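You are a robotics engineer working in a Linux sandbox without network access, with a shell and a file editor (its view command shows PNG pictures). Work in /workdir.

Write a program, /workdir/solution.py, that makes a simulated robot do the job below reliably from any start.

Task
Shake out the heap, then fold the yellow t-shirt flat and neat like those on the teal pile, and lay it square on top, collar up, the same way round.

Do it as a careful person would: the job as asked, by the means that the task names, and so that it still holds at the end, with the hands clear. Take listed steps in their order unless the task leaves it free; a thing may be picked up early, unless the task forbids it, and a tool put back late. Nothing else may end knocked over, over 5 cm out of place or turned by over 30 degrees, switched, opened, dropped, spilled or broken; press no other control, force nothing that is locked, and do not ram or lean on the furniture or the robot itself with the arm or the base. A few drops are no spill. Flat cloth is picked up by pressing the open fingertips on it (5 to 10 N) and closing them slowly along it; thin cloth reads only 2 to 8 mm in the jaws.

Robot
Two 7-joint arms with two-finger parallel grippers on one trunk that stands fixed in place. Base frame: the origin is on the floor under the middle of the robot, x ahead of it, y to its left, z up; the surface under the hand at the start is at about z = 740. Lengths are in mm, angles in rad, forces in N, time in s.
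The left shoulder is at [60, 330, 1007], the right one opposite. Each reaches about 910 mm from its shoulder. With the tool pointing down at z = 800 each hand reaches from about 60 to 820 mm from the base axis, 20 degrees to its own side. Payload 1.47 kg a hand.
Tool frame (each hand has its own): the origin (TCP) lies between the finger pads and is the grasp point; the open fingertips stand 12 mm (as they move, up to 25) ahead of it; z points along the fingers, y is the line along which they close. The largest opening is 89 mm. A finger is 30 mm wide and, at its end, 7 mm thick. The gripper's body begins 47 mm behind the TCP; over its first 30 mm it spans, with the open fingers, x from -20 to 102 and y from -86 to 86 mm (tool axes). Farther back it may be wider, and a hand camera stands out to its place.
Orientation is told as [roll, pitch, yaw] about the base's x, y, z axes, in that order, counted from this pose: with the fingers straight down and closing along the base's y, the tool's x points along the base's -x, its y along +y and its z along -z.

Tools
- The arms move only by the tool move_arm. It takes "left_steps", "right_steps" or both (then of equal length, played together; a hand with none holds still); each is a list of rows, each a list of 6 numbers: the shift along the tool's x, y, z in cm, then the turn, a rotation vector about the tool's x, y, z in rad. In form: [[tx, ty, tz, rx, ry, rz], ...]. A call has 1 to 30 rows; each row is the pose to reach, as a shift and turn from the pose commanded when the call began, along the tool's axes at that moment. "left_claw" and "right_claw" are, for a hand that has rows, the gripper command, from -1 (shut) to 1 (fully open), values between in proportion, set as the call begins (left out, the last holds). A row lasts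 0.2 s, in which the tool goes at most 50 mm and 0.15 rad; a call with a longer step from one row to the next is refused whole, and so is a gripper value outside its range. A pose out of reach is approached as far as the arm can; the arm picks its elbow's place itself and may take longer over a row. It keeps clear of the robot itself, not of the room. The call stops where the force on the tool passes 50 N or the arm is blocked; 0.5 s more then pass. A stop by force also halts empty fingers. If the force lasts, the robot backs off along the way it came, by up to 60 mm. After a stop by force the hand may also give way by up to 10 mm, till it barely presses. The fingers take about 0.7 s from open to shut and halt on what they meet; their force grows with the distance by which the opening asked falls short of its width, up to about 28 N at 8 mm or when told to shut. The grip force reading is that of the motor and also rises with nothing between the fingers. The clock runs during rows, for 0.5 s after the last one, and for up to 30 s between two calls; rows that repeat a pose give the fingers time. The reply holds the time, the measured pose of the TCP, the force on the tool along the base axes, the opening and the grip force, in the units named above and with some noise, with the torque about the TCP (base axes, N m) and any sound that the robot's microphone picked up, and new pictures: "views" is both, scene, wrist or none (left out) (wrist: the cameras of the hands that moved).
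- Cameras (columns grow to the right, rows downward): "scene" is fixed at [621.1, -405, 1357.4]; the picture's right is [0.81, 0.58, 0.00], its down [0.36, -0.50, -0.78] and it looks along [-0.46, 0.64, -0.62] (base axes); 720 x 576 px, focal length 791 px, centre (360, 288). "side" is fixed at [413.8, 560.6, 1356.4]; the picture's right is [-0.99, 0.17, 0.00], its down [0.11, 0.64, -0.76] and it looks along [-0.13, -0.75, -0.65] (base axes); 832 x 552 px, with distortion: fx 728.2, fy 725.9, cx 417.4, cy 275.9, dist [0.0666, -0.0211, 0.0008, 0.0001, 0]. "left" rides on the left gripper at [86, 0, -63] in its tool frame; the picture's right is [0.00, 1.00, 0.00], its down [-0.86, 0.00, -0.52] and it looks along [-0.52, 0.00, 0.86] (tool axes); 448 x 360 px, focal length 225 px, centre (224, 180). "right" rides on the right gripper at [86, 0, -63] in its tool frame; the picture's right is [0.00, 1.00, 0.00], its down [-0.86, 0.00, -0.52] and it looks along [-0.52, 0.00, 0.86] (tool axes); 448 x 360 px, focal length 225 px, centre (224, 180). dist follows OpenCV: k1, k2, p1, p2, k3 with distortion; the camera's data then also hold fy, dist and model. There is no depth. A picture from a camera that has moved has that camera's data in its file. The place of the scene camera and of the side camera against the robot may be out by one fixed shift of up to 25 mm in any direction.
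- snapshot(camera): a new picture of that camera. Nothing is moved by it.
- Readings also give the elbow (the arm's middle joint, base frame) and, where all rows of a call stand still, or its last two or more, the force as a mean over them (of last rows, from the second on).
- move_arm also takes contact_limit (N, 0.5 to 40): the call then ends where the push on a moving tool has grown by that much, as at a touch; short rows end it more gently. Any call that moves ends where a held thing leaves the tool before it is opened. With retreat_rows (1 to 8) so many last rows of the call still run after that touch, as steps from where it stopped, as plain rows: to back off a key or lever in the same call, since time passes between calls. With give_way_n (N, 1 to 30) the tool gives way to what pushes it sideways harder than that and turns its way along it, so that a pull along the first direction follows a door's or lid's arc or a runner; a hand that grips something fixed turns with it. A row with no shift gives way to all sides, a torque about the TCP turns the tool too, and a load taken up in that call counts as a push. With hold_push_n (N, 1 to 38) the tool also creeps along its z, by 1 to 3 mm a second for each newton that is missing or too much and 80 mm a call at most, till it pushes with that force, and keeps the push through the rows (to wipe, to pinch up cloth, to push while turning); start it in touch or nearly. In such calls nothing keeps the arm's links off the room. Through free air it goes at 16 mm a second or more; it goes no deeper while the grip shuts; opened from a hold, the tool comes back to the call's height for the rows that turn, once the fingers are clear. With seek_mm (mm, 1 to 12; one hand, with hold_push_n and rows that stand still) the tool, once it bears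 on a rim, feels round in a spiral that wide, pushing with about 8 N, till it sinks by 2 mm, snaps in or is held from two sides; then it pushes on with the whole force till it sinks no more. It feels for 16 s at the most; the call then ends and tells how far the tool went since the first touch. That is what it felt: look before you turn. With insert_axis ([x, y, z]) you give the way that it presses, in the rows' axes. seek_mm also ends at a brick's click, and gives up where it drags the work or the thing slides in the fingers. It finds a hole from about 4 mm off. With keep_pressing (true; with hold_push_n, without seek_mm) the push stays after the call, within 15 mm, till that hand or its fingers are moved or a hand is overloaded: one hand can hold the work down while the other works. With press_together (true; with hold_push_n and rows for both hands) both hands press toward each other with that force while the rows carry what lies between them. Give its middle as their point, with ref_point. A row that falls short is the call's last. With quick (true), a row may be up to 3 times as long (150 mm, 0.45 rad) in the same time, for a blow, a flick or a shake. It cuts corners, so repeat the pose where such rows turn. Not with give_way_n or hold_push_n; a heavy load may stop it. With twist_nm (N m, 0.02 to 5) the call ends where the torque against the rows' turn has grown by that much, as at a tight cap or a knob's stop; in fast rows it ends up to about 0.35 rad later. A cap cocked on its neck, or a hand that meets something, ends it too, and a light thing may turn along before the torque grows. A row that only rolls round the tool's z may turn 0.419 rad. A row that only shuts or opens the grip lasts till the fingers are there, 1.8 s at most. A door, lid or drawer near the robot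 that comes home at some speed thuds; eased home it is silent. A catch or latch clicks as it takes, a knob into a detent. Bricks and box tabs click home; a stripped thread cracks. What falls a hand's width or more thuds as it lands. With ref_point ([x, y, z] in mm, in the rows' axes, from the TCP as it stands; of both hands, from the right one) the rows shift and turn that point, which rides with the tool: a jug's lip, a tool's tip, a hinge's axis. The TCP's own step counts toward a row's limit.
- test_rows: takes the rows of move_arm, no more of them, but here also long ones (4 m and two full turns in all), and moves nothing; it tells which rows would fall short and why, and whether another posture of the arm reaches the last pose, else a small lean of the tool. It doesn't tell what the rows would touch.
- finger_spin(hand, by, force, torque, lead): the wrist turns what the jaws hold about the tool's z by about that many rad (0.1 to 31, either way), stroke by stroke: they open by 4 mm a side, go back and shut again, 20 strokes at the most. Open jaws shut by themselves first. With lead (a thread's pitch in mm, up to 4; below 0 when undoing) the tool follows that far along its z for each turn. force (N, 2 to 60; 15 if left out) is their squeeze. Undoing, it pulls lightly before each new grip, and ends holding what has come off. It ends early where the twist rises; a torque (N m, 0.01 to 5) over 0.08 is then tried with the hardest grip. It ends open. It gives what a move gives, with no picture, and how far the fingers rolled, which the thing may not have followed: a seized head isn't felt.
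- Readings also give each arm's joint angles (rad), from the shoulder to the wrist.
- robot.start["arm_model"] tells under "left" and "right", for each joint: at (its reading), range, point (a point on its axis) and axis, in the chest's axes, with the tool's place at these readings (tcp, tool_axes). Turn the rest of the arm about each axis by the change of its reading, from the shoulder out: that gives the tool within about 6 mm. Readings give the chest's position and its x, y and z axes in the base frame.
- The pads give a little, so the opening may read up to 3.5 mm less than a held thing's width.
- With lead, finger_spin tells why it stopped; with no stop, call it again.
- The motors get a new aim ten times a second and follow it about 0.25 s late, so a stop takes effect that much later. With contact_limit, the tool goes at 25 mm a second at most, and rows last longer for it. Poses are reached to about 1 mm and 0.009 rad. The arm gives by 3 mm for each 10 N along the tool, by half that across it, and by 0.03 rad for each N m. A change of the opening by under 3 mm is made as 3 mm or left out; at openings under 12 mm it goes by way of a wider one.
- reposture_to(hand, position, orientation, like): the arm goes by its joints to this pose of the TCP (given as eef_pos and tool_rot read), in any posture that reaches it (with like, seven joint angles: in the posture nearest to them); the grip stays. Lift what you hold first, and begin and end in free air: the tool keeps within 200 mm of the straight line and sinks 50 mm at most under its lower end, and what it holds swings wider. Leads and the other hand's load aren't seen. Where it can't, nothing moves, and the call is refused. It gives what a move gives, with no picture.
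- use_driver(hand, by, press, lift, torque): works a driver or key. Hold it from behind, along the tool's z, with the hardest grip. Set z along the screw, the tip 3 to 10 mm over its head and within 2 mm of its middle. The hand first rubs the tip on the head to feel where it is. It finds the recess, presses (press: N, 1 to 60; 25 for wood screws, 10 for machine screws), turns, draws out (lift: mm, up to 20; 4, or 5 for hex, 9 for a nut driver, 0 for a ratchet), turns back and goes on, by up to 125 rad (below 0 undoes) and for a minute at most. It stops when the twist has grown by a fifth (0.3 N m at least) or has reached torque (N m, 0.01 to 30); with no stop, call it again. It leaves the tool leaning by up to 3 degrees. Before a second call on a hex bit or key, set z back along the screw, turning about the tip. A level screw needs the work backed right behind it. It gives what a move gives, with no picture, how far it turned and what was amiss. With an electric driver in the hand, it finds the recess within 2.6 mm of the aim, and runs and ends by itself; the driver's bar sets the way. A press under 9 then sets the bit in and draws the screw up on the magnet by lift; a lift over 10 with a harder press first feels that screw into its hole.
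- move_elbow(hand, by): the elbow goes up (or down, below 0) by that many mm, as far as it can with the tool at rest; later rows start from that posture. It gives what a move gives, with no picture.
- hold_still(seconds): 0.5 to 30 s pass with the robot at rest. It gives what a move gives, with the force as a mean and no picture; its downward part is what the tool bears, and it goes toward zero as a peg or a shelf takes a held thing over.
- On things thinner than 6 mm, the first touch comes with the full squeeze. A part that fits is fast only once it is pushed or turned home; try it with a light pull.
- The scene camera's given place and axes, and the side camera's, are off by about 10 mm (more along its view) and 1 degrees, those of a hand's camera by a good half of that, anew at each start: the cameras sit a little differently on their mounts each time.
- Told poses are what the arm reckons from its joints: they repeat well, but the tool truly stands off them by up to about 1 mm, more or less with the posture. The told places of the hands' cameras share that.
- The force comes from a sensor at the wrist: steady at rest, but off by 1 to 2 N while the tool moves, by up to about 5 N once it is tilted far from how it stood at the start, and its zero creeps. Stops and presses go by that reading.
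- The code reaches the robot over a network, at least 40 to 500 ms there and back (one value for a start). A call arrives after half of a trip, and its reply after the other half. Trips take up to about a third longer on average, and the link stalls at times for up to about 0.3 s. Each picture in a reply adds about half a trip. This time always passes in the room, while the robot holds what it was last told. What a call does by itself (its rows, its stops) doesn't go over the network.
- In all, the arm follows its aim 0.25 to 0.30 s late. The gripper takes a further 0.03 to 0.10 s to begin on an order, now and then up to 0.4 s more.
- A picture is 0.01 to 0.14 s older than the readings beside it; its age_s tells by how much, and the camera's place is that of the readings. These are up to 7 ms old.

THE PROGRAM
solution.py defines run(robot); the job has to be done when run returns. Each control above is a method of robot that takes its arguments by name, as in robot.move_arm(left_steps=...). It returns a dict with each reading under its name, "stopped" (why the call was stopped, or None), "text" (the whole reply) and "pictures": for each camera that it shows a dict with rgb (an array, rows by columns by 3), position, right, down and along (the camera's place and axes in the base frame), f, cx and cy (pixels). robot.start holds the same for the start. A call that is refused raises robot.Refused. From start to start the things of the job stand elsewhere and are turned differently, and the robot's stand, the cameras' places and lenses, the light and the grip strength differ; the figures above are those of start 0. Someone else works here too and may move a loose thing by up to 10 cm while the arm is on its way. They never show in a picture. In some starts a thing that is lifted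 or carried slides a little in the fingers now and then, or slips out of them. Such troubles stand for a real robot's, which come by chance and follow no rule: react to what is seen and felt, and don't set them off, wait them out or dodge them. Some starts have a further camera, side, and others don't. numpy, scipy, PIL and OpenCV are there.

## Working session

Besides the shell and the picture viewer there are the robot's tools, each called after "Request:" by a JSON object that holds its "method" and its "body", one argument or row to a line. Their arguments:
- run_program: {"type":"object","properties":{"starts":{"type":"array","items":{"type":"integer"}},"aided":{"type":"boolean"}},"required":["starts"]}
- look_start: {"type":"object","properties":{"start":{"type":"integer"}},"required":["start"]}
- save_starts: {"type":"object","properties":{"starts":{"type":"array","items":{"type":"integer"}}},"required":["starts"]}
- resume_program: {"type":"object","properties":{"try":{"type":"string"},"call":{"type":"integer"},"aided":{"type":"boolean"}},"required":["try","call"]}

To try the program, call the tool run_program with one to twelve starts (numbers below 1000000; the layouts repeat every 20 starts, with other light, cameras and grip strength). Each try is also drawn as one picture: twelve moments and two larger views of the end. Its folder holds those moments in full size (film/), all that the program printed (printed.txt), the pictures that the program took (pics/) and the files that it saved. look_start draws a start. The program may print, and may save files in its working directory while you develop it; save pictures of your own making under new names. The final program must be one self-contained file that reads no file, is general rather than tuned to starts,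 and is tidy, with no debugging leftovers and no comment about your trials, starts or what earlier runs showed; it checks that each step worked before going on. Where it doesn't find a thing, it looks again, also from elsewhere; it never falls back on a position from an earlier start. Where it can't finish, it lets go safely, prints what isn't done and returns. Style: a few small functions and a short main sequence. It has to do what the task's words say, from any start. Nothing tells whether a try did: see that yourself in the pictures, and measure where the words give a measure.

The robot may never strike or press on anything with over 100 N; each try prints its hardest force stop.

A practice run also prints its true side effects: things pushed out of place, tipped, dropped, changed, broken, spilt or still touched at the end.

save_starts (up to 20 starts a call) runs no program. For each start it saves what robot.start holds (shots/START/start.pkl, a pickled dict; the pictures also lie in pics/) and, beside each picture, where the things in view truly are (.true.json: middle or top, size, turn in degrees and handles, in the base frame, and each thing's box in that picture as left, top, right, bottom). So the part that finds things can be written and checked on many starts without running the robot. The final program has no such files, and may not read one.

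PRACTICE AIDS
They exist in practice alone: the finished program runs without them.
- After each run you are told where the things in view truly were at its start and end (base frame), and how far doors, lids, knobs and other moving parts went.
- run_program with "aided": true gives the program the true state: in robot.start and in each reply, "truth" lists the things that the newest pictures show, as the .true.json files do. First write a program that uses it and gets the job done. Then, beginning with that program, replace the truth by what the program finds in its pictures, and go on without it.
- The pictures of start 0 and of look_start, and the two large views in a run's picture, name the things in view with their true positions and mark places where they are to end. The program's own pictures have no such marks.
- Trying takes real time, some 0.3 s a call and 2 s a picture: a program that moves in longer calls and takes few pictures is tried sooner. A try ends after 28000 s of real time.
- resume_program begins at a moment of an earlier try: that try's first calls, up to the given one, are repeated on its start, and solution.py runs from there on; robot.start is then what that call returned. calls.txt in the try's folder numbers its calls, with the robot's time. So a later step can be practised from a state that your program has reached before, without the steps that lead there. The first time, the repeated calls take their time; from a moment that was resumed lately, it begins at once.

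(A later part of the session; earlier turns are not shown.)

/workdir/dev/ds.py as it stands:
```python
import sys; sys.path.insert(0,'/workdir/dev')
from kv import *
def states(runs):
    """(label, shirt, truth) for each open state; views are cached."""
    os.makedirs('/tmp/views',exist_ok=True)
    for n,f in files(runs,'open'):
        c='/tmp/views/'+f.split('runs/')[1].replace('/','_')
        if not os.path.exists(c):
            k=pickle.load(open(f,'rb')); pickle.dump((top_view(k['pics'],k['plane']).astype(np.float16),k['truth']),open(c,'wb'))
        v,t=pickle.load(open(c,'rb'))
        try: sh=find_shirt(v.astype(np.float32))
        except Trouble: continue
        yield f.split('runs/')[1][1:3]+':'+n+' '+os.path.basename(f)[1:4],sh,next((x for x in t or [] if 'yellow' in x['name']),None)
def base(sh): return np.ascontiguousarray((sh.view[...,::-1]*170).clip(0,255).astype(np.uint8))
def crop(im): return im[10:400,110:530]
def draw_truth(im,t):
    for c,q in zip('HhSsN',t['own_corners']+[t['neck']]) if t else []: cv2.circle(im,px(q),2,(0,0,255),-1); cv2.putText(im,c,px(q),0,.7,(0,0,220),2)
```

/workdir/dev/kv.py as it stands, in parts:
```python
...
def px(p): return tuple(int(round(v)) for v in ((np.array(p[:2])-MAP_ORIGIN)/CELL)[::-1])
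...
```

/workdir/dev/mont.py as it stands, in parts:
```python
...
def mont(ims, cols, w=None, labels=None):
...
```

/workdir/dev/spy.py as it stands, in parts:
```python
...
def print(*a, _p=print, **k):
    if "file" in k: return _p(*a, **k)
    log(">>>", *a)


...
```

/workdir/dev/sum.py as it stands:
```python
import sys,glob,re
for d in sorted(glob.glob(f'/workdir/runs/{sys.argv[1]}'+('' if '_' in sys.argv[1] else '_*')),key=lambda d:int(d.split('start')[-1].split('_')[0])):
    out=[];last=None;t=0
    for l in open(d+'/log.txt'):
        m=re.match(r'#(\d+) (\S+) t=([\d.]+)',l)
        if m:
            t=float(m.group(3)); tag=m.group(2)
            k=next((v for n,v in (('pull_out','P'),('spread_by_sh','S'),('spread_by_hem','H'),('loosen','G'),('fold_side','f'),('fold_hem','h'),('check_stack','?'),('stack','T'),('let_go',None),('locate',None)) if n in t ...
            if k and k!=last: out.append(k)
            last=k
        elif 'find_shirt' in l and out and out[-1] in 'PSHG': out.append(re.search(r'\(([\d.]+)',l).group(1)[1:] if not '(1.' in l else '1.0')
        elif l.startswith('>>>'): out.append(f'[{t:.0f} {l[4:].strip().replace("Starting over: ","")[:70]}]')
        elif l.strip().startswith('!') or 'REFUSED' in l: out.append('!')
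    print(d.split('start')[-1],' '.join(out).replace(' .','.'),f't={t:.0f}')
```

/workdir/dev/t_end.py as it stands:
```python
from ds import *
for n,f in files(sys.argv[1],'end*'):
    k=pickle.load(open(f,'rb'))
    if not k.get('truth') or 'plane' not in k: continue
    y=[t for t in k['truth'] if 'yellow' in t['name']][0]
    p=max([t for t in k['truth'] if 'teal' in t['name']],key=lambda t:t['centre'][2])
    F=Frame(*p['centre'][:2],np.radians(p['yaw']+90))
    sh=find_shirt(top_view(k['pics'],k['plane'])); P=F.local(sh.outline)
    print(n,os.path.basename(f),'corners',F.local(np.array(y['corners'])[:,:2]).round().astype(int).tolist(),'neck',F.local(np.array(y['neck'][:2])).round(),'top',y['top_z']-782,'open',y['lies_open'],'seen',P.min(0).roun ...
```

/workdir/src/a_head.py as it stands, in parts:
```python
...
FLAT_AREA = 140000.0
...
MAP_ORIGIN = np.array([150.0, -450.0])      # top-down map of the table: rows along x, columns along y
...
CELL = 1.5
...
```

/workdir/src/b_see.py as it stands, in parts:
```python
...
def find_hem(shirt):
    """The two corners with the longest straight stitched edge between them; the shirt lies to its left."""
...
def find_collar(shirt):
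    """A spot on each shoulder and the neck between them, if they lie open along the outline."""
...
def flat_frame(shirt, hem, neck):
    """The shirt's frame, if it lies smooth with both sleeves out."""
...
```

Request:
{"method": "run_program", "body": {
  "starts": [24,27,28,29,38,25,30,31,32,35,36,39],
  "aided": true
}}

```text
start 24: the program ran to its end; ended at 534 s after 204 calls; force stops 0; side effects: none; picture: runs/015_start24/film.png
truly, at the start (base frame, mm): yellow t-shirt middle [423.0, 59.0, 772.0], its own corners (two of the hem, then the upper outer ends) [[344.0, 55.0, 741.0], [416.0, 64.0, 741.0], [472.0, -39.0, 741.0], [368.0, 136.0, 741.0]], the middle of its top edge [507.0, 37.0, 745.0], 20% lying open; folded teal t-shirt middle [376.0, 540.0, 771.0], turned -75.0 degrees; folded teal t-shirt middle [386.0, 553.0, 750.0], turned -77.0 degrees
truly, at the end (base frame, mm): yellow t-shirt middle [461.0, 78.0, 751.0], its own corners (two of the hem, then the upper outer ends) [[490.0, 284.0, 746.0], [419.0, 269.0, 742.0], [425.0, 1.0, 741.0], [534.0, -49.0, 769.0]], the middle of its top edge [489.0, -76.0, 748.0], 67% lying open; folded teal t-shirt middle [376.0, 540.0, 771.0], turned -75.0 degrees; folded teal t-shirt middle [386.0, 553.0, 750.0], turned -77.0 degrees

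start 27: the program ran to its end; ended at 525 s after 215 calls; force stops 0; side effects: none; picture: runs/015_start27/film.png
truly, at the start (base frame, mm): yellow t-shirt middle [423.0, 59.0, 772.0], its own corners (two of the hem, then the upper outer ends) [[344.0, 55.0, 741.0], [416.0, 64.0, 741.0], [472.0, -39.0, 741.0], [368.0, 136.0, 741.0]], the middle of its top edge [507.0, 37.0, 745.0], 20% lying open; folded teal t-shirt middle [401.0, 538.0, 771.0], turned -81.0 degrees; folded teal t-shirt middle [412.0, 549.0, 750.0], turned -84.0 degrees
truly, at the end (base frame, mm): yellow t-shirt middle [363.0, 31.0, 752.0], its own corners (two of the hem, then the upper outer ends) [[271.0, 50.0, 744.0], [282.0, -7.0, 754.0], [333.0, 72.0, 747.0], [329.0, -25.0, 754.0]], the middle of its top edge [249.0, 27.0, 742.0], 27% lying open; folded teal t-shirt middle [401.0, 538.0, 771.0], turned -81.0 degrees; folded teal t-shirt middle [412.0, 549.0, 750.0], turned -84.0 degrees

start 28: the program ran to its end; ended at 521 s after 199 calls; force stops 0; side effects: tee is still touched; picture: runs/015_start28/film.png
truly, at the start (base frame, mm): yellow t-shirt middle [417.0, 41.0, 772.0], its own corners (two of the hem, then the upper outer ends) [[496.0, 46.0, 741.0], [424.0, 37.0, 741.0], [368.0, 139.0, 741.0], [472.0, -36.0, 741.0]], the middle of its top edge [333.0, 63.0, 745.0], 20% lying open; folded teal t-shirt middle [437.0, 517.0, 771.0], turned -70.0 degrees; folded teal t-shirt middle [445.0, 526.0, 750.0], turned -73.0 degrees
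truly, at the end (base frame, mm): yellow t-shirt middle [446.0, 69.0, 746.0], its own corners (two of the hem, then the upper outer ends) [[311.0, 286.0, 760.0], [592.0, 271.0, 761.0], [669.0, -62.0, 749.0], [297.0, 36.0, 741.0]], the middle of its top edge [419.0, -129.0, 742.0], 84% lying open

start 29: the program ran to its end; ended at 526 s after 200 calls; force stops 0; side effects: none; picture: runs/015_start29/film.png
truly, at the start (base frame, mm): yellow t-shirt middle [417.0, 41.0, 772.0], its own corners (two of the hem, then the upper outer ends) [[496.0, 46.0, 741.0], [424.0, 37.0, 741.0], [368.0, 139.0, 741.0], [472.0, -36.0, 741.0]], the middle of its top edge [333.0, 63.0, 745.0], 20% lying open; folded teal t-shirt middle [430.0, 517.0, 771.0], turned -65.0 degrees; folded teal t-shirt middle [438.0, 523.0, 750.0], turned -68.0 degrees
truly, at the end (base frame, mm): yellow t-shirt middle [427.0, -2.0, 745.0], its own corners (two of the hem, then the upper outer ends) [[582.0, -214.0, 759.0], [321.0, -191.0, 776.0], [276.0, 71.0, 741.0], [622.0, 116.0, 742.0]], the middle of its top edge [422.0, 198.0, 742.0], 91% lying open; folded teal t-shirt middle [430.0, 517.0, 771.0], turned -65.0 degrees; folded teal t-shirt middle [438.0, 523.0, 750.0], turned -68.0 degrees

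start 38: the program ran to its end; ended at 523 s after 203 calls; force stops 0; side effects: none; picture: runs/015_start38/film.png
truly, at the start (base frame, mm): yellow t-shirt middle [423.0, 59.0, 772.0], its own corners (two of the hem, then the upper outer ends) [[344.0, 55.0, 741.0], [416.0, 64.0, 741.0], [472.0, -39.0, 741.0], [368.0, 136.0, 741.0]], the middle of its top edge [507.0, 37.0, 745.0], 20% lying open; folded teal t-shirt middle [431.0, 557.0, 771.0], turned -97.0 degrees
truly, at the end (base frame, mm): yellow t-shirt middle [466.0, 45.0, 758.0], its own corners (two of the hem, then the upper outer ends) [[357.0, 81.0, 743.0], [425.0, 287.0, 748.0], [470.0, 24.0, 741.0], [541.0, -114.0, 747.0]], the middle of its top edge [432.0, -59.0, 742.0], 39% lying open; folded teal t-shirt middle [431.0, 557.0, 771.0], turned -97.0 degrees; folded teal t-shirt middle [441.0, 553.0, 750.0], turned -100.0 degrees

start 25: the program ran to its end; ended at 538 s after 208 calls; force stops 0; side effects: none; picture: runs/015_start25/film.png
truly, at the start (base frame, mm): yellow t-shirt middle [423.0, 59.0, 772.0], its own corners (two of the hem, then the upper outer ends) [[344.0, 55.0, 741.0], [416.0, 64.0, 741.0], [472.0, -39.0, 741.0], [368.0, 136.0, 741.0]], the middle of its top edge [507.0, 37.0, 745.0], 20% lying open; folded teal t-shirt middle [380.0, 536.0, 771.0], turned -98.0 degrees; folded teal t-shirt middle [390.0, 532.0, 750.0], turned -101.0 degrees
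truly, at the end (base frame, mm): yellow t-shirt middle [366.0, 25.0, 752.0], its own corners (two of the hem, then the upper outer ends) [[264.0, 44.0, 744.0], [271.0, -4.0, 744.0], [320.0, 65.0, 752.0], [340.0, -24.0, 755.0]], the middle of its top edge [259.0, 22.0, 742.0], 27% lying open; folded teal t-shirt middle [380.0, 536.0, 771.0], turned -98.0 degrees; folded teal t-shirt middle [390.0, 532.0, 750.0], turned -101.0 degrees

start 30: the program ran to its end; ended at 468 s after 185 calls; force stops 0; side effects: none; picture: runs/015_start30/film.png
truly, at the start (base frame, mm): yellow t-shirt middle [417.0, 41.0, 772.0], its own corners (two of the hem, then the upper outer ends) [[496.0, 45.0, 741.0], [424.0, 36.0, 741.0], [368.0, 139.0, 741.0], [472.0, -36.0, 741.0]], the middle of its top edge [333.0, 63.0, 745.0], 20% lying open
truly, at the end (base frame, mm): yellow t-shirt middle [410.0, 491.0, 795.0], its own corners (two of the hem, then the upper outer ends) [[512.0, 518.0, 786.0], [452.0, 411.0, 794.0], [457.0, 516.0, 802.0], [475.0, 446.0, 786.0]], the middle of its top edge [522.0, 439.0, 783.0], 29% lying open; folded teal t-shirt middle [427.0, 480.0, 771.0], turned -108.0 degrees; folded teal t-shirt middle [437.0, 482.0, 750.0], turned -111.0 degrees

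start 31: the program ran to its end; ended at 265 s after 102 calls; force stops 0; side effects: none; picture: runs/015_start31/film.png
truly, at the start (base frame, mm): yellow t-shirt middle [417.0, 41.0, 772.0], its own corners (two of the hem, then the upper outer ends) [[496.0, 46.0, 741.0], [424.0, 37.0, 741.0], [368.0, 139.0, 741.0], [472.0, -36.0, 741.0]], the middle of its top edge [333.0, 63.0, 745.0], 20% lying open; folded teal t-shirt middle [438.0, 480.0, 771.0], turned -87.0 degrees; folded teal t-shirt middle [449.0, 486.0, 750.0], turned -90.0 degrees
truly, at the end (base frame, mm): yellow t-shirt middle [422.0, 475.0, 796.0], its own corners (two of the hem, then the upper outer ends) [[460.0, 519.0, 792.0], [461.0, 459.0, 784.0], [481.0, 501.0, 799.0], [480.0, 448.0, 798.0]], the middle of its top edge [558.0, 450.0, 773.0], 29% lying open; folded teal t-shirt middle [438.0, 480.0, 771.0], turned -87.0 degrees; folded teal t-shirt middle [449.0, 486.0, 750.0], turned -90.0 degrees

start 32: the program ran to its end; ended at 549 s after 209 calls; force stops 0; side effects: none; picture: runs/015_start32/film.png
truly, at the start (base frame, mm): yellow t-shirt middle [417.0, 41.0, 772.0], its own corners (two of the hem, then the upper outer ends) [[496.0, 45.0, 741.0], [424.0, 36.0, 741.0], [368.0, 139.0, 741.0], [472.0, -36.0, 741.0]], the middle of its top edge [333.0, 63.0, 745.0], 20% lying open; folded teal t-shirt middle [423.0, 522.0, 771.0], turned -91.0 degrees; folded teal t-shirt middle [433.0, 524.0, 750.0], turned -94.0 degrees
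truly, at the end (base frame, mm): yellow t-shirt middle [400.0, 527.0, 795.0], its own corners (two of the hem, then the upper outer ends) [[476.0, 607.0, 794.0], [429.0, 462.0, 792.0], [450.0, 558.0, 793.0], [469.0, 518.0, 785.0]], the middle of its top edge [529.0, 534.0, 783.0], 30% lying open

start 35: the program ran to its end; ended at 540 s after 194 calls; force stops 0; side effects: none; picture: runs/015_start35/film.png
truly, at the start (base frame, mm): yellow t-shirt middle [417.0, 41.0, 772.0], its own corners (two of the hem, then the upper outer ends) [[496.0, 45.0, 741.0], [424.0, 36.0, 741.0], [368.0, 139.0, 741.0], [472.0, -36.0, 741.0]], the middle of its top edge [333.0, 63.0, 745.0], 20% lying open; folded teal t-shirt middle [423.0, 536.0, 771.0], turned -105.0 degrees
truly, at the end (base frame, mm): yellow t-shirt middle [360.0, 33.0, 752.0], its own corners (two of the hem, then the upper outer ends) [[259.0, 46.0, 747.0], [282.0, 3.0, 749.0], [316.0, 74.0, 752.0], [334.0, -13.0, 758.0]], the middle of its top edge [249.0, 20.0, 742.0], 26% lying open; folded teal t-shirt middle [423.0, 536.0, 771.0], turned -105.0 degrees; folded teal t-shirt middle [433.0, 536.0, 750.0], turned -108.0 degrees

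start 36: the program ran to its end; ended at 526 s after 181 calls; force stops 0; side effects: none; picture: runs/015_start36/film.png
truly, at the start (base frame, mm): yellow t-shirt middle [423.0, 59.0, 772.0], its own corners (two of the hem, then the upper outer ends) [[344.0, 55.0, 741.0], [416.0, 64.0, 741.0], [472.0, -39.0, 741.0], [368.0, 136.0, 741.0]], the middle of its top edge [507.0, 37.0, 745.0], 20% lying open; folded teal t-shirt middle [420.0, 537.0, 771.0], turned -87.0 degrees; folded teal t-shirt middle [431.0, 543.0, 750.0], turned -90.0 degrees
truly, at the end (base frame, mm): yellow t-shirt middle [374.0, -1.0, 752.0], its own corners (two of the hem, then the upper outer ends) [[296.0, 165.0, 742.0], [330.0, 7.0, 771.0], [517.0, -21.0, 741.0], [265.0, -171.0, 759.0]], the middle of its top edge [506.0, -102.0, 748.0], 46% lying open; folded teal t-shirt middle [420.0, 537.0, 771.0], turned -87.0 degrees; folded teal t-shirt middle [431.0, 543.0, 750.0], turned -90.0 degrees

start 39: the program ran to its end; ended at 533 s after 191 calls; force stops 0; side effects: none; picture: runs/015_start39/film.png
truly, at the start (base frame, mm): yellow t-shirt middle [417.0, 41.0, 772.0], its own corners (two of the hem, then the upper outer ends) [[496.0, 46.0, 741.0], [424.0, 37.0, 741.0], [368.0, 139.0, 741.0], [472.0, -36.0, 741.0]], the middle of its top edge [333.0, 63.0, 745.0], 20% lying open; folded teal t-shirt middle [436.0, 479.0, 771.0], turned -70.0 degrees; folded teal t-shirt middle [445.0, 488.0, 750.0], turned -72.0 degrees
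truly, at the end (base frame, mm): yellow t-shirt middle [364.0, 25.0, 753.0], its own corners (two of the hem, then the upper outer ends) [[261.0, 50.0, 745.0], [274.0, 9.0, 746.0], [327.0, 39.0, 756.0], [360.0, 29.0, 770.0]], the middle of its top edge [255.0, 19.0, 742.0], 25% lying open; folded teal t-shirt middle [436.0, 479.0, 771.0], turned -70.0 degrees; folded teal t-shirt middle [445.0, 488.0, 750.0], turned -72.0 degrees
```

```bash
cd /workdir; touch /tmp/nowatch; ls STOP; rm -f STOP; python3 dev/sum.py 015; grep -h '!\|REFUS' runs/015_*/log.txt | sed 's/[0-9.]\+/N/g' | sort | uniq -c | sort -rn | head; python3 dev/kv.py 015 'side,half,end' 9 215; cd dev; python3 t_end.py 015; python3 t_fold.py 015
```

```text
24 P.35 G.4 G.77 H [121 the cloth is not in the fingers] G.72 H.98 S 1.0 f [293 the sides are not folded evenly] G [326 the cloth is not in the fingers] G.59 G.65 H.67 H.66 H.69 t=534
25 P.32 G.71 H.82 H.92 S 1.0 H 1.0 S 1.0 H 1.0 G.66 H 1.0 S 1.0 H 1.0 S 1.0 f h t=538
27 P.4 G.49 G.84 S.97 f h ! [193 a move ended early: out of reach] ! ! G.55 G.73 S 1.0 S 1.0 S.91 H 1.0 S 1.0 f h t=525
28 P.29 G.55 H.63 H.56 S.83 H 1.0 S.97 f h T ? [369 the shirt does not lie square on the pile] P.33 G.49 G.55 H.89 S t=521
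29 P.29 G.47 G.91 S.84 H.98 S 1.0 f h T ? [346 the shirt does not lie square on the pile] P.26 G.52 H.8 H.8 H.98 t=525
30 P.32 G.54 H.63 H.62 H ! [154 the cloth is not in the fingers] G.74 S 1.0 S 1.0 H 1.0 S 1.0 f h T ? [468 The shirt lies folded on the pile.] t=468
31 P.36 G.64 S 1.0 S.99 f h T ? [265 The shirt lies folded on the pile.] t=265
32 P.28 G.47 G.79 H.99 S.97 H.99 S 1.0 H 1.0 S.97 G.65 S 1.0 S.94 f h T ? [548 The shirt lies folded on the pile.] t=548
35 P.28 G.45 G.54 H.96 S 1.0 S 1.0 H 1.0 S 1.0 H 1.0 G.64 H.98 S 1.0 f h t=540
36 P.35 G.48 G.82 S ! [146 a move ended early: out of reach] G.63 H.97 S 1.0 H 1.0 S 1.0 f [425 the sides are not folded evenly] G.45 G.48 t=524
38 P.35 G.5 G.79 S.85 H.93 S 1.0 f h T ? [354 the shirt does not lie square on the pile] P.28 G.56 H.81 G.63 H ! [495 a move ended early: out of reach] t=523
39 P.27 G.47 G.86 H.99 S 1.0 H 1.0 S 1.0 H ! [297 a move ended early: out of reach] G.83 H.97 S 1.0 f h t=533
      5       !left hand out of reach, approached as far as the arm can: row N (row N: the arm would meet the other arm; short by N mm and N rad)
      1       !stopped in row N (left hand): the held thing left the tool; the commanded pose is now the measured one
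      1       !right hand out of reach, approached as far as the arm can: row N (row N: the arm would meet the other arm; short by N mm and N rad)
28 k140_end.pkl corners [[85, -126], [-83, -130], [-101, 88], [96, 90]] neck [ -8. 100.] top 37.0 open 0.31 seen [ -99. -141.] [101. 110.]
29 k130_end.pkl corners [[76, -127], [-75, -124], [-104, 94], [76, 102]] neck [-15. 107.] top 37.0 open 0.3 seen [-100. -130.] [105. 118.]
30 k185_end.pkl corners [[-66, -128], [-94, 83], [99, 94], [89, -114]] neck [-10. 103.] top 37.0 open 0.29 seen [ -92. -129.] [ 99. 117.]
31 k102_end.pkl corners [[-73, -126], [-91, 120], [64, 122], [84, -116]] neck [-36. 118.] top 38.0 open 0.29 seen [-100. -130.] [ 87. 131.]
24 103 grip [198. 303.] end [ -6. 315.] d 93 edge sh 83 85 mid 87 mirror 96 geo 113 | hem mirror 93 edge 90 neck [  2. 417.]
24 113 grip [226. 312.] end [-31. 325.] d 104 edge sh 91 89 mid 85 mirror 98 geo 106 | hem mirror 88 edge 78 neck [  7. 415.]
25 182 grip [237. 332.] end [-28. 349.] d 101 edge sh 99 97 mid 94 mirror 104 geo 106 | hem mirror 88 edge 88 neck [  9. 421.]
25 192 grip [231. 311.] end [-40. 322.] d 109 edge sh 95 96 mid 93 mirror 95 geo 103 | hem mirror 94 edge 95 neck [  1. 418.]
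27 67 grip [202. 311.] end [  6. 320.] d 89 edge sh 97 98 mid 93 mirror 104 geo 117 | hem mirror 100 edge 79 neck [  4. 395.]
27 76 grip [185. 311.] end [ 14. 330.] d 80 edge sh 92 92 mid 88 mirror 100 geo 117 | hem mirror 81 edge 77 neck [  2. 393.]
27 189 grip [233. 322.] end [-29. 339.] d 103 edge sh 99 96 mid 90 mirror 102 geo 106 | hem mirror 88 edge 83 neck [  8. 422.]
27 199 grip [231. 323.] end [-30. 336.] d 100 edge sh 96 95 mid 91 mirror 100 geo 105 | hem mirror 93 edge 91 neck [  2. 421.]
28 103 grip [182. 334.] end [ 26. 348.] d 59 edge sh 92 92 mid 90 mirror 104 geo 114 | hem mirror 89 edge 77 neck [  3. 402.]
28 112 grip [208. 300.] end [-12. 311.] d 101 edge sh 90 91 mid 93 mirror 98 geo 114 | hem mirror 93 edge 88 neck [ -2. 400.]
29 92 grip [234. 326.] end [-39. 340.] d 102 edge sh 91 89 mid 85 mirror 98 geo 101 | hem mirror 85 edge 79 neck [  7. 420.]
29 102 grip [203. 298.] end [ -8. 311.] d 100 edge sh 91 91 mid 91 mirror 97 geo 115 | hem mirror 96 edge 98 neck [  5. 417.]
30 147 grip [232. 312.] end [-31. 326.] d 108 edge sh 97 97 mid 94 mirror 101 geo 108 | hem mirror 92 edge 89 neck [  6. 420.]
30 156 grip [196. 286.] end [-18. 302.] d 108 edge sh 84 80 mid 78 mirror 89 geo 114 | hem mirror 90 edge 83 neck [  2. 418.]
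31 65 grip [231. 302.] end [-29. 316.] d 115 edge sh 95 97 mid 91 mirror 101 geo 111 | hem mirror 91 edge 85 neck [  6. 407.]
31 74 grip [196. 270.] end [-14. 283.] d 122 edge sh 85 86 mid 84 mirror 91 geo 123 | hem mirror 91 edge 86 neck [  3. 407.]
32 171 grip [191. 286.] end [  1. 303.] d 106 edge sh 93 95 mid 97 mirror 96 geo 122 | hem mirror 88 edge 89 neck [  1. 403.]
32 180 grip [191. 322.] end [ 11. 334.] d 73 edge sh 88 88 mid 90 mirror 101 geo 113 | hem mirror 94 edge 86 neck [  6. 401.]
35 169 grip [232. 334.] end [-29. 345.] d 96 edge sh 92 92 mid 92 mirror 102 geo 103 | hem mirror 92 edge 87 neck [  6. 419.]
35 178 grip [220. 310.] end [-23. 326.] d 101 edge sh 89 89 mid 84 mirror 98 geo 108 | hem mirror 89 edge 86 neck [  2. 417.]
36 138 grip [184. 273.] end [ -3. 291.] d 115 edge sh 90 88 mid 84 mirror 91 geo 125 | hem mirror 93 edge 86 neck [  4. 423.]
36 148 grip [228. 325.] end [-41. 334.] d 97 edge sh 82 83 mid 83 mirror 94 geo 98 | hem mirror 89 edge 78 neck [  4. 420.]
38 92 grip [221. 314.] end [-14. 328.] d 99 edge sh 101 101 mid 105 mirror 104 geo 112 | hem mirror 96 edge 100 neck [  3. 413.]
38 102 grip [223. 316.] end [-34. 328.] d 99 edge sh 82 81 mid 81 mirror 94 geo 102 | hem mirror 85 edge 81 neck [  4. 412.]
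39 166 grip [194. 313.] end [ -3. 324.] d 83 edge sh 89 90 mid 92 mirror 96 geo 110 | hem mirror 93 edge 93 neck [  5. 421.]
39 175 grip [197. 283.] end [-16. 299.] d 111 edge sh 87 86 mid 84 mirror 90 geo 116 | hem mirror 88 edge 88 neck [ -0. 417.]ls: cannot access 'STOP': No such file or directory
Traceback (most recent call last):
  File "/workdir/dev/t_end.py", line 6, in <module>
    p=max([t for t in k['truth'] if 'teal' in t['name']],key=lambda t:t['centre'][2])
ValueError: max() iterable argument is empty
```

View /workdir/view/a.jpg

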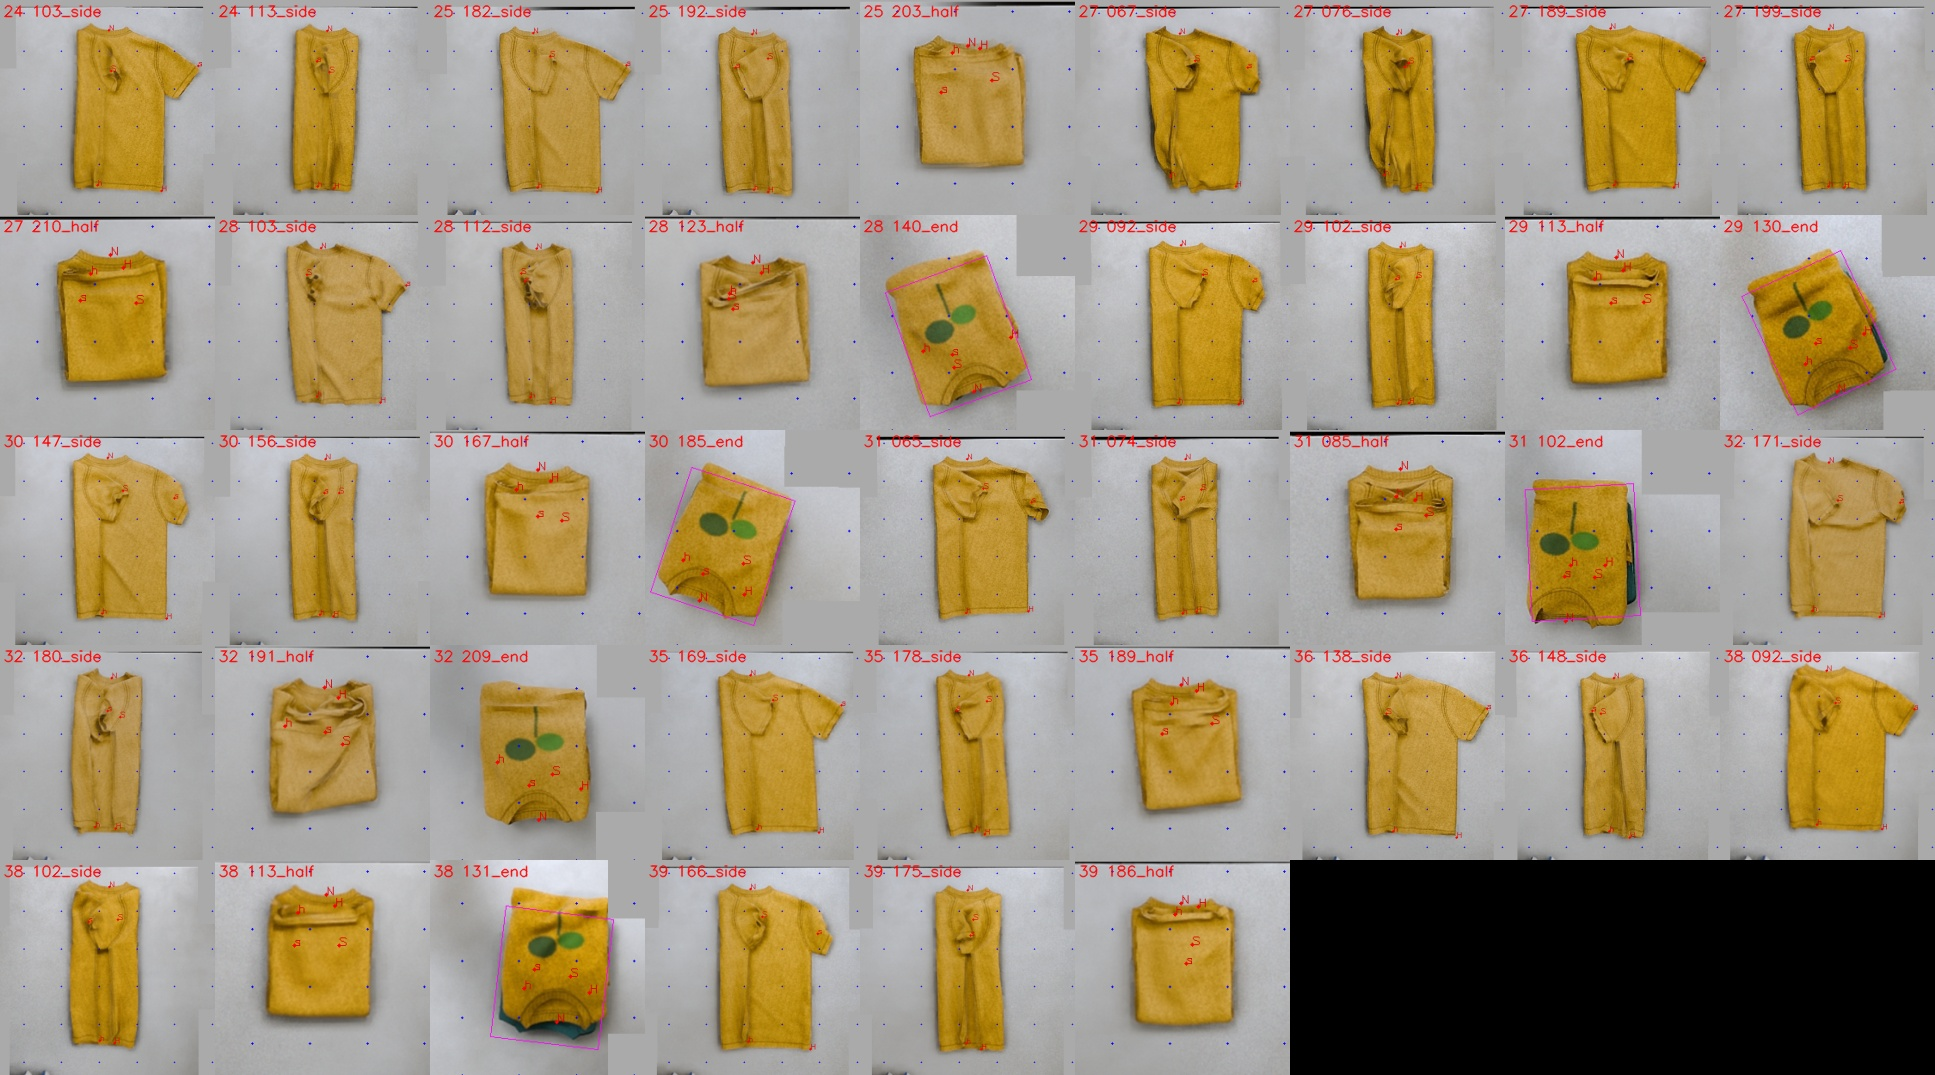

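```bash
cd /workdir/dev; cat > t_s.py <<'EOF'
from ds import *
ims=[];labs=[]
for lab,sh,t in states(sys.argv[1]):
    if sh.area>.8*FLAT_AREA and t['neck'][0]<330 and abs(t['neck'][1]-25)<80:
        im=base(sh); hem=find_hem(sh); fr=find_collar(sh)
        for p in hem or []: cv2.circle(im,px(p),9,(255,0,255),2)
        for p in fr or []: cv2.circle(im,px(p),9,(0,160,0),2)
        ims.append(im[30:370,130:510]); labs.append(lab+' %.2f'%(sh.area/FLAT_AREA)+(' READY' if fr and hem and flat_frame(sh,hem,fr[1]) else ''))
cv2.imwrite('/workdir/view/a.jpg',mont(ims,7,280,labs)); print(len(ims))
EOF
python3 t_s.py 015
```

```text
27
```

View /workdir/view/a.jpg

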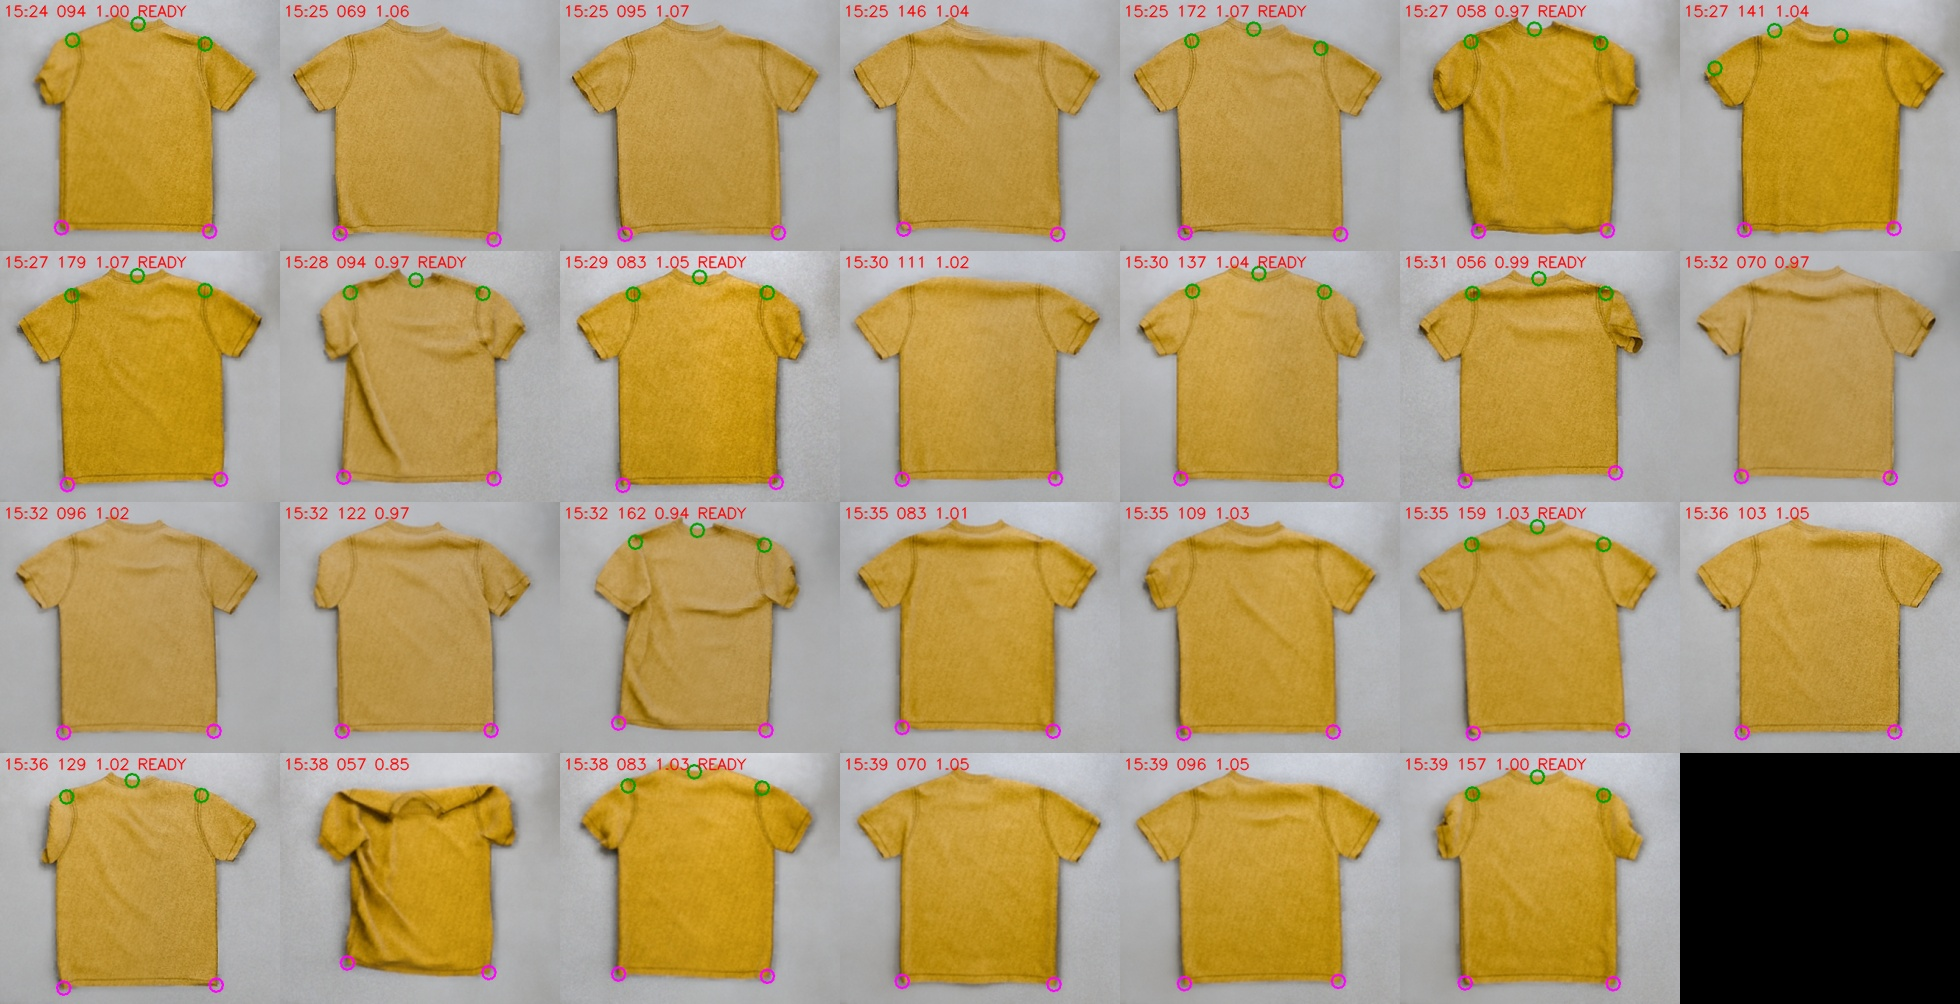

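```bash
cd /workdir/dev; cat > t_s2.py <<'EOF'
from ds import *
ims=[];labs=[]
for lab,sh,t in states(sys.argv[1]):
    if sh.area>.9*FLAT_AREA and t['neck'][0]<330 and abs(t['neck'][1]-25)<80:
        im=cv2.resize(base(sh),None,fx=2,fy=2,interpolation=cv2.INTER_CUBIC); hem=find_hem(sh); fr=find_collar(sh)
        for p in sh.outline: cv2.circle(im,tuple(((p-MAP_ORIGIN)/CELL*2+.5)[::-1].round().astype(int).tolist()),0,(255,0,0),-1)
        cv2.circle(im,tuple(((np.array(t['neck'][:2])-MAP_ORIGIN)/CELL*2)[::-1].astype(int).tolist()),3,(0,0,255),-1)
        ims.append(im[60:230,400:860]); labs.append(lab+' z%d'%(t['neck'][2]-740)+(' READY' if fr and hem and flat_frame(sh,hem,fr[1]) else ''))
cv2.imwrite('/workdir/view/a.jpg',mont(ims,4,460,labs)); print(len(ims))
EOF
python3 t_s2.py 015; grep -h "spread_by_shoulders/spread t" ../runs/015_start{25,32,35,39}/log.txt | cut -c1-150 | head -40
```

```text
26
#60 shake_out/spread_by_shoulders/spread t=144.4 wall=1235 l:[ 450  147 1181] w2.4 F[0 0 0] r:[ 450  -94 1180] w3.2 F[ 0  0 -1]
#61 shake_out/spread_by_shoulders/spread t=146.6 wall=1251 l:[ 450  169 1183] w2.4 F[ 0 -2  0] r:[ 450 -117 1183] w3.2 F[ 0  2 -1]
#62 shake_out/spread_by_shoulders/spread t=149.7 wall=1276 l:[ 451  165 1185] w2.4 F[ 0 -1  0] r:[ 452 -117 1184] w3.2 F[ 0  1 -1]
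#63 shake_out/spread_by_shoulders/spread t=154.6 wall=1324 l:[290 166 770] w2.4 F[ 0 -1  0] r:[ 292 -116  770] w3.2 F[0 1 1]
#86 shake_out/spread_by_shoulders/spread t=218.3 wall=1725 l:[ 452  148 1181] w2.8 F[0 1 0] r:[ 448  -98 1181] w2.8 F[ 0  0 -1]
#87 shake_out/spread_by_shoulders/spread t=220.3 wall=1752 l:[ 451  169 1183] w2.8 F[ 0 -1 -1] r:[ 449 -120 1183] w2.8 F[ 0  2 -1]
#88 shake_out/spread_by_shoulders/spread t=222.8 wall=1790 l:[ 451  166 1185] w2.8 F[ 0 -1  0] r:[ 450 -116 1184] w2.8 F[ 0  1 -1]
#89 shake_out/spread_by_shoulders/spread t=227.6 wall=1869 l:[290 167 770] w2.8 F[ 0 -1  0] r:[ 291 -117  770] w2.8 F[0 1 0]
#136 shake_out/spread_by_shoulders/spread t=352.7 wall=2799 l:[ 453  146 1180] w3.2 F[0 0 0] r:[ 448  -97 1180] w3.2 F[ 0  0 -1]
#137 shake_out/spread_by_shoulders/spread t=355.0 wall=2819 l:[ 451  174 1183] w3.2 F[ 0 -2  0] r:[ 449 -124 1182] w3.2 F[ 0  2 -1]
#138 shake_out/spread_by_shoulders/spread t=357.2 wall=2843 l:[ 451  171 1183] w3.2 F[ 0 -1 -1] r:[ 451 -121 1184] w3.2 F[ 0  2 -2]
#139 shake_out/spread_by_shoulders/spread t=362.1 wall=2905 l:[290 172 772] w3.2 F[ 0 -1  0] r:[ 290 -121  771] w3.2 F[0 1 0]
#163 shake_out/spread_by_shoulders/spread t=427.4 wall=3348 l:[ 449  147 1182] w2.4 F[0 1 0] r:[ 450  -97 1180] w2.8 F[ 0  0 -1]
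#164 shake_out/spread_by_shoulders/spread t=429.5 wall=3370 l:[ 450  169 1182] w2.4 F[ 0 -1  0] r:[ 450 -118 1182] w2.8 F[ 0  2 -1]
#165 shake_out/spread_by_shoulders/spread t=432.4 wall=3396 l:[ 449  166 1185] w2.4 F[ 0 -1  0] r:[ 450 -116 1185] w2.8 F[ 0  1 -1]
#166 shake_out/spread_by_shoulders/spread t=438.1 wall=3457 l:[290 165 771] w2.4 F[ 0 -1  2] r:[ 291 -117  769] w2.8 F[0 1 1]
#61 shake_out/spread_by_shoulders/spread t=155.2 wall=1372 l:[ 450  144 1182] w2.8 F[0 0 0] r:[ 452  -94 1182] w3.9 F[-1  0  0]
#62 shake_out/spread_by_shoulders/spread t=157.4 wall=1388 l:[ 450  170 1183] w2.8 F[ 0 -2  0] r:[ 451 -120 1181] w3.9 F[0 2 0]
#63 shake_out/spread_by_shoulders/spread t=159.3 wall=1411 l:[ 450  168 1186] w2.8 F[-1 -1 -1] r:[ 449 -116 1188] w3.9 F[-1  1  0]
#64 shake_out/spread_by_shoulders/spread t=164.0 wall=1467 l:[289 167 770] w2.8 F[ 0 -1  0] r:[ 289 -119  769] w3.6 F[0 1 1]
#87 shake_out/spread_by_shoulders/spread t=225.3 wall=1930 l:[ 448  147 1179] w2.5 F[ 0  0 -1] r:[ 450  -94 1182] w3.1 F[0 0 0]
#88 shake_out/spread_by_shoulders/spread t=227.3 wall=1950 l:[ 449  169 1182] w2.5 F[ 0 -2  0] r:[ 450 -117 1183] w3.1 F[0 2 0]
#89 shake_out/spread_by_shoulders/spread t=230.2 wall=1983 l:[ 450  165 1186] w2.5 F[ 0 -1  0] r:[ 449 -114 1186] w3.1 F[0 1 0]
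#90 shake_out/spread_by_shoulders/spread t=235.6 wall=2060 l:[290 163 769] w2.5 F[0 0 0] r:[ 290 -115  770] w3.1 F[0 0 1]
#113 shake_out/spread_by_shoulders/spread t=297.6 wall=2492 l:[ 452  146 1181] w2.5 F[0 0 0] r:[ 451  -97 1180] w3.9 F[0 0 0]
#114 shake_out/spread_by_shoulders/spread t=299.5 wall=2507 l:[ 450  166 1182] w2.5 F[ 0 -2  0] r:[ 450 -118 1182] w3.9 F[0 2 0]
#115 shake_out/spread_by_shoulders/spread t=301.7 wall=2530 l:[ 450  164 1185] w2.5 F[-1 -1  0] r:[ 450 -114 1186] w3.9 F[0 1 0]
#116 shake_out/spread_by_shoulders/spread t=306.4 wall=2581 l:[290 165 770] w2.5 F[ 0 -1  1] r:[ 289 -115  770] w3.6 F[0 1 0]
#140 shake_out/spread_by_shoulders/spread t=375.3 wall=3070 l:[ 332   22 1181] w2.5 F[ 0  0 -1] r:[ 566   22 1179] w3.6 F[ 0 -1  0]
#141 shake_out/spread_by_shoulders/spread t=377.4 wall=3088 l:[ 306   23 1182] w2.5 F[2 0 0] r:[ 589   21 1180] w3.6 F[-3  0  0]
#142 shake_out/spread_by_shoulders/spread t=380.2 wall=3114 l:[ 308   26 1185] w2.5 F[1 1 0] r:[ 585   21 1184] w3.6 F[-2 -1  0]
#143 shake_out/spread_by_shoulders/spread t=384.6 wall=3155 l:[308 240 770] w2.5 F[1 0 0] r:[589 235 770] w3.6 F[-2 -1  4]
#152 shake_out/spread_by_shoulders/spread t=408.4 wall=3336 l:[ 450  147 1182] w2.8 F[0 0 0] r:[ 452  -95 1182] w3.1 F[ 0  0 -1]
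#153 shake_out/spread_by_shoulders/spread t=410.4 wall=3351 l:[ 449  168 1183] w2.8 F[ 0 -2  0] r:[ 451 -116 1184] w3.1 F[0 2 0]
#154 shake_out/spread_by_shoulders/spread t=412.6 wall=3371 l:[ 451  165 1185] w2.8 F[ 0 -1  0] r:[ 450 -115 1185] w3.1 F[ 0  1 -1]
#155 shake_out/spread_by_shoulders/spread t=417.2 wall=3419 l:[291 165 770] w2.8 F[ 1 -2  1] r:[ 290 -115  772] w3.1 F[0 1 2]
#61 shake_out/spread_by_shoulders/spread t=172.6 wall=1486 l:[ 567   29 1180] w3.9 F[0 0 0] r:[ 331   25 1179] w2.3 F[ 0  0 -1]
#62 shake_out/spread_by_shoulders/spread t=174.8 wall=1505 l:[ 591   29 1181] w3.9 F[-2  0 -1] r:[ 305   24 1182] w2.9 F[2 0 0]
#63 shake_out/spread_by_shoulders/spread t=177.0 wall=1529 l:[ 587   28 1184] w3.9 F[-1  0  0] r:[ 307   25 1185] w2.9 F[ 1  0 -1]
#64 shake_out/spread_by_shoulders/spread t=182.5 wall=1586 l:[ 590 -186  771] w3.9 F[-2  0  0] r:[ 308 -190  770] w2.9 F[1 0 0]
```

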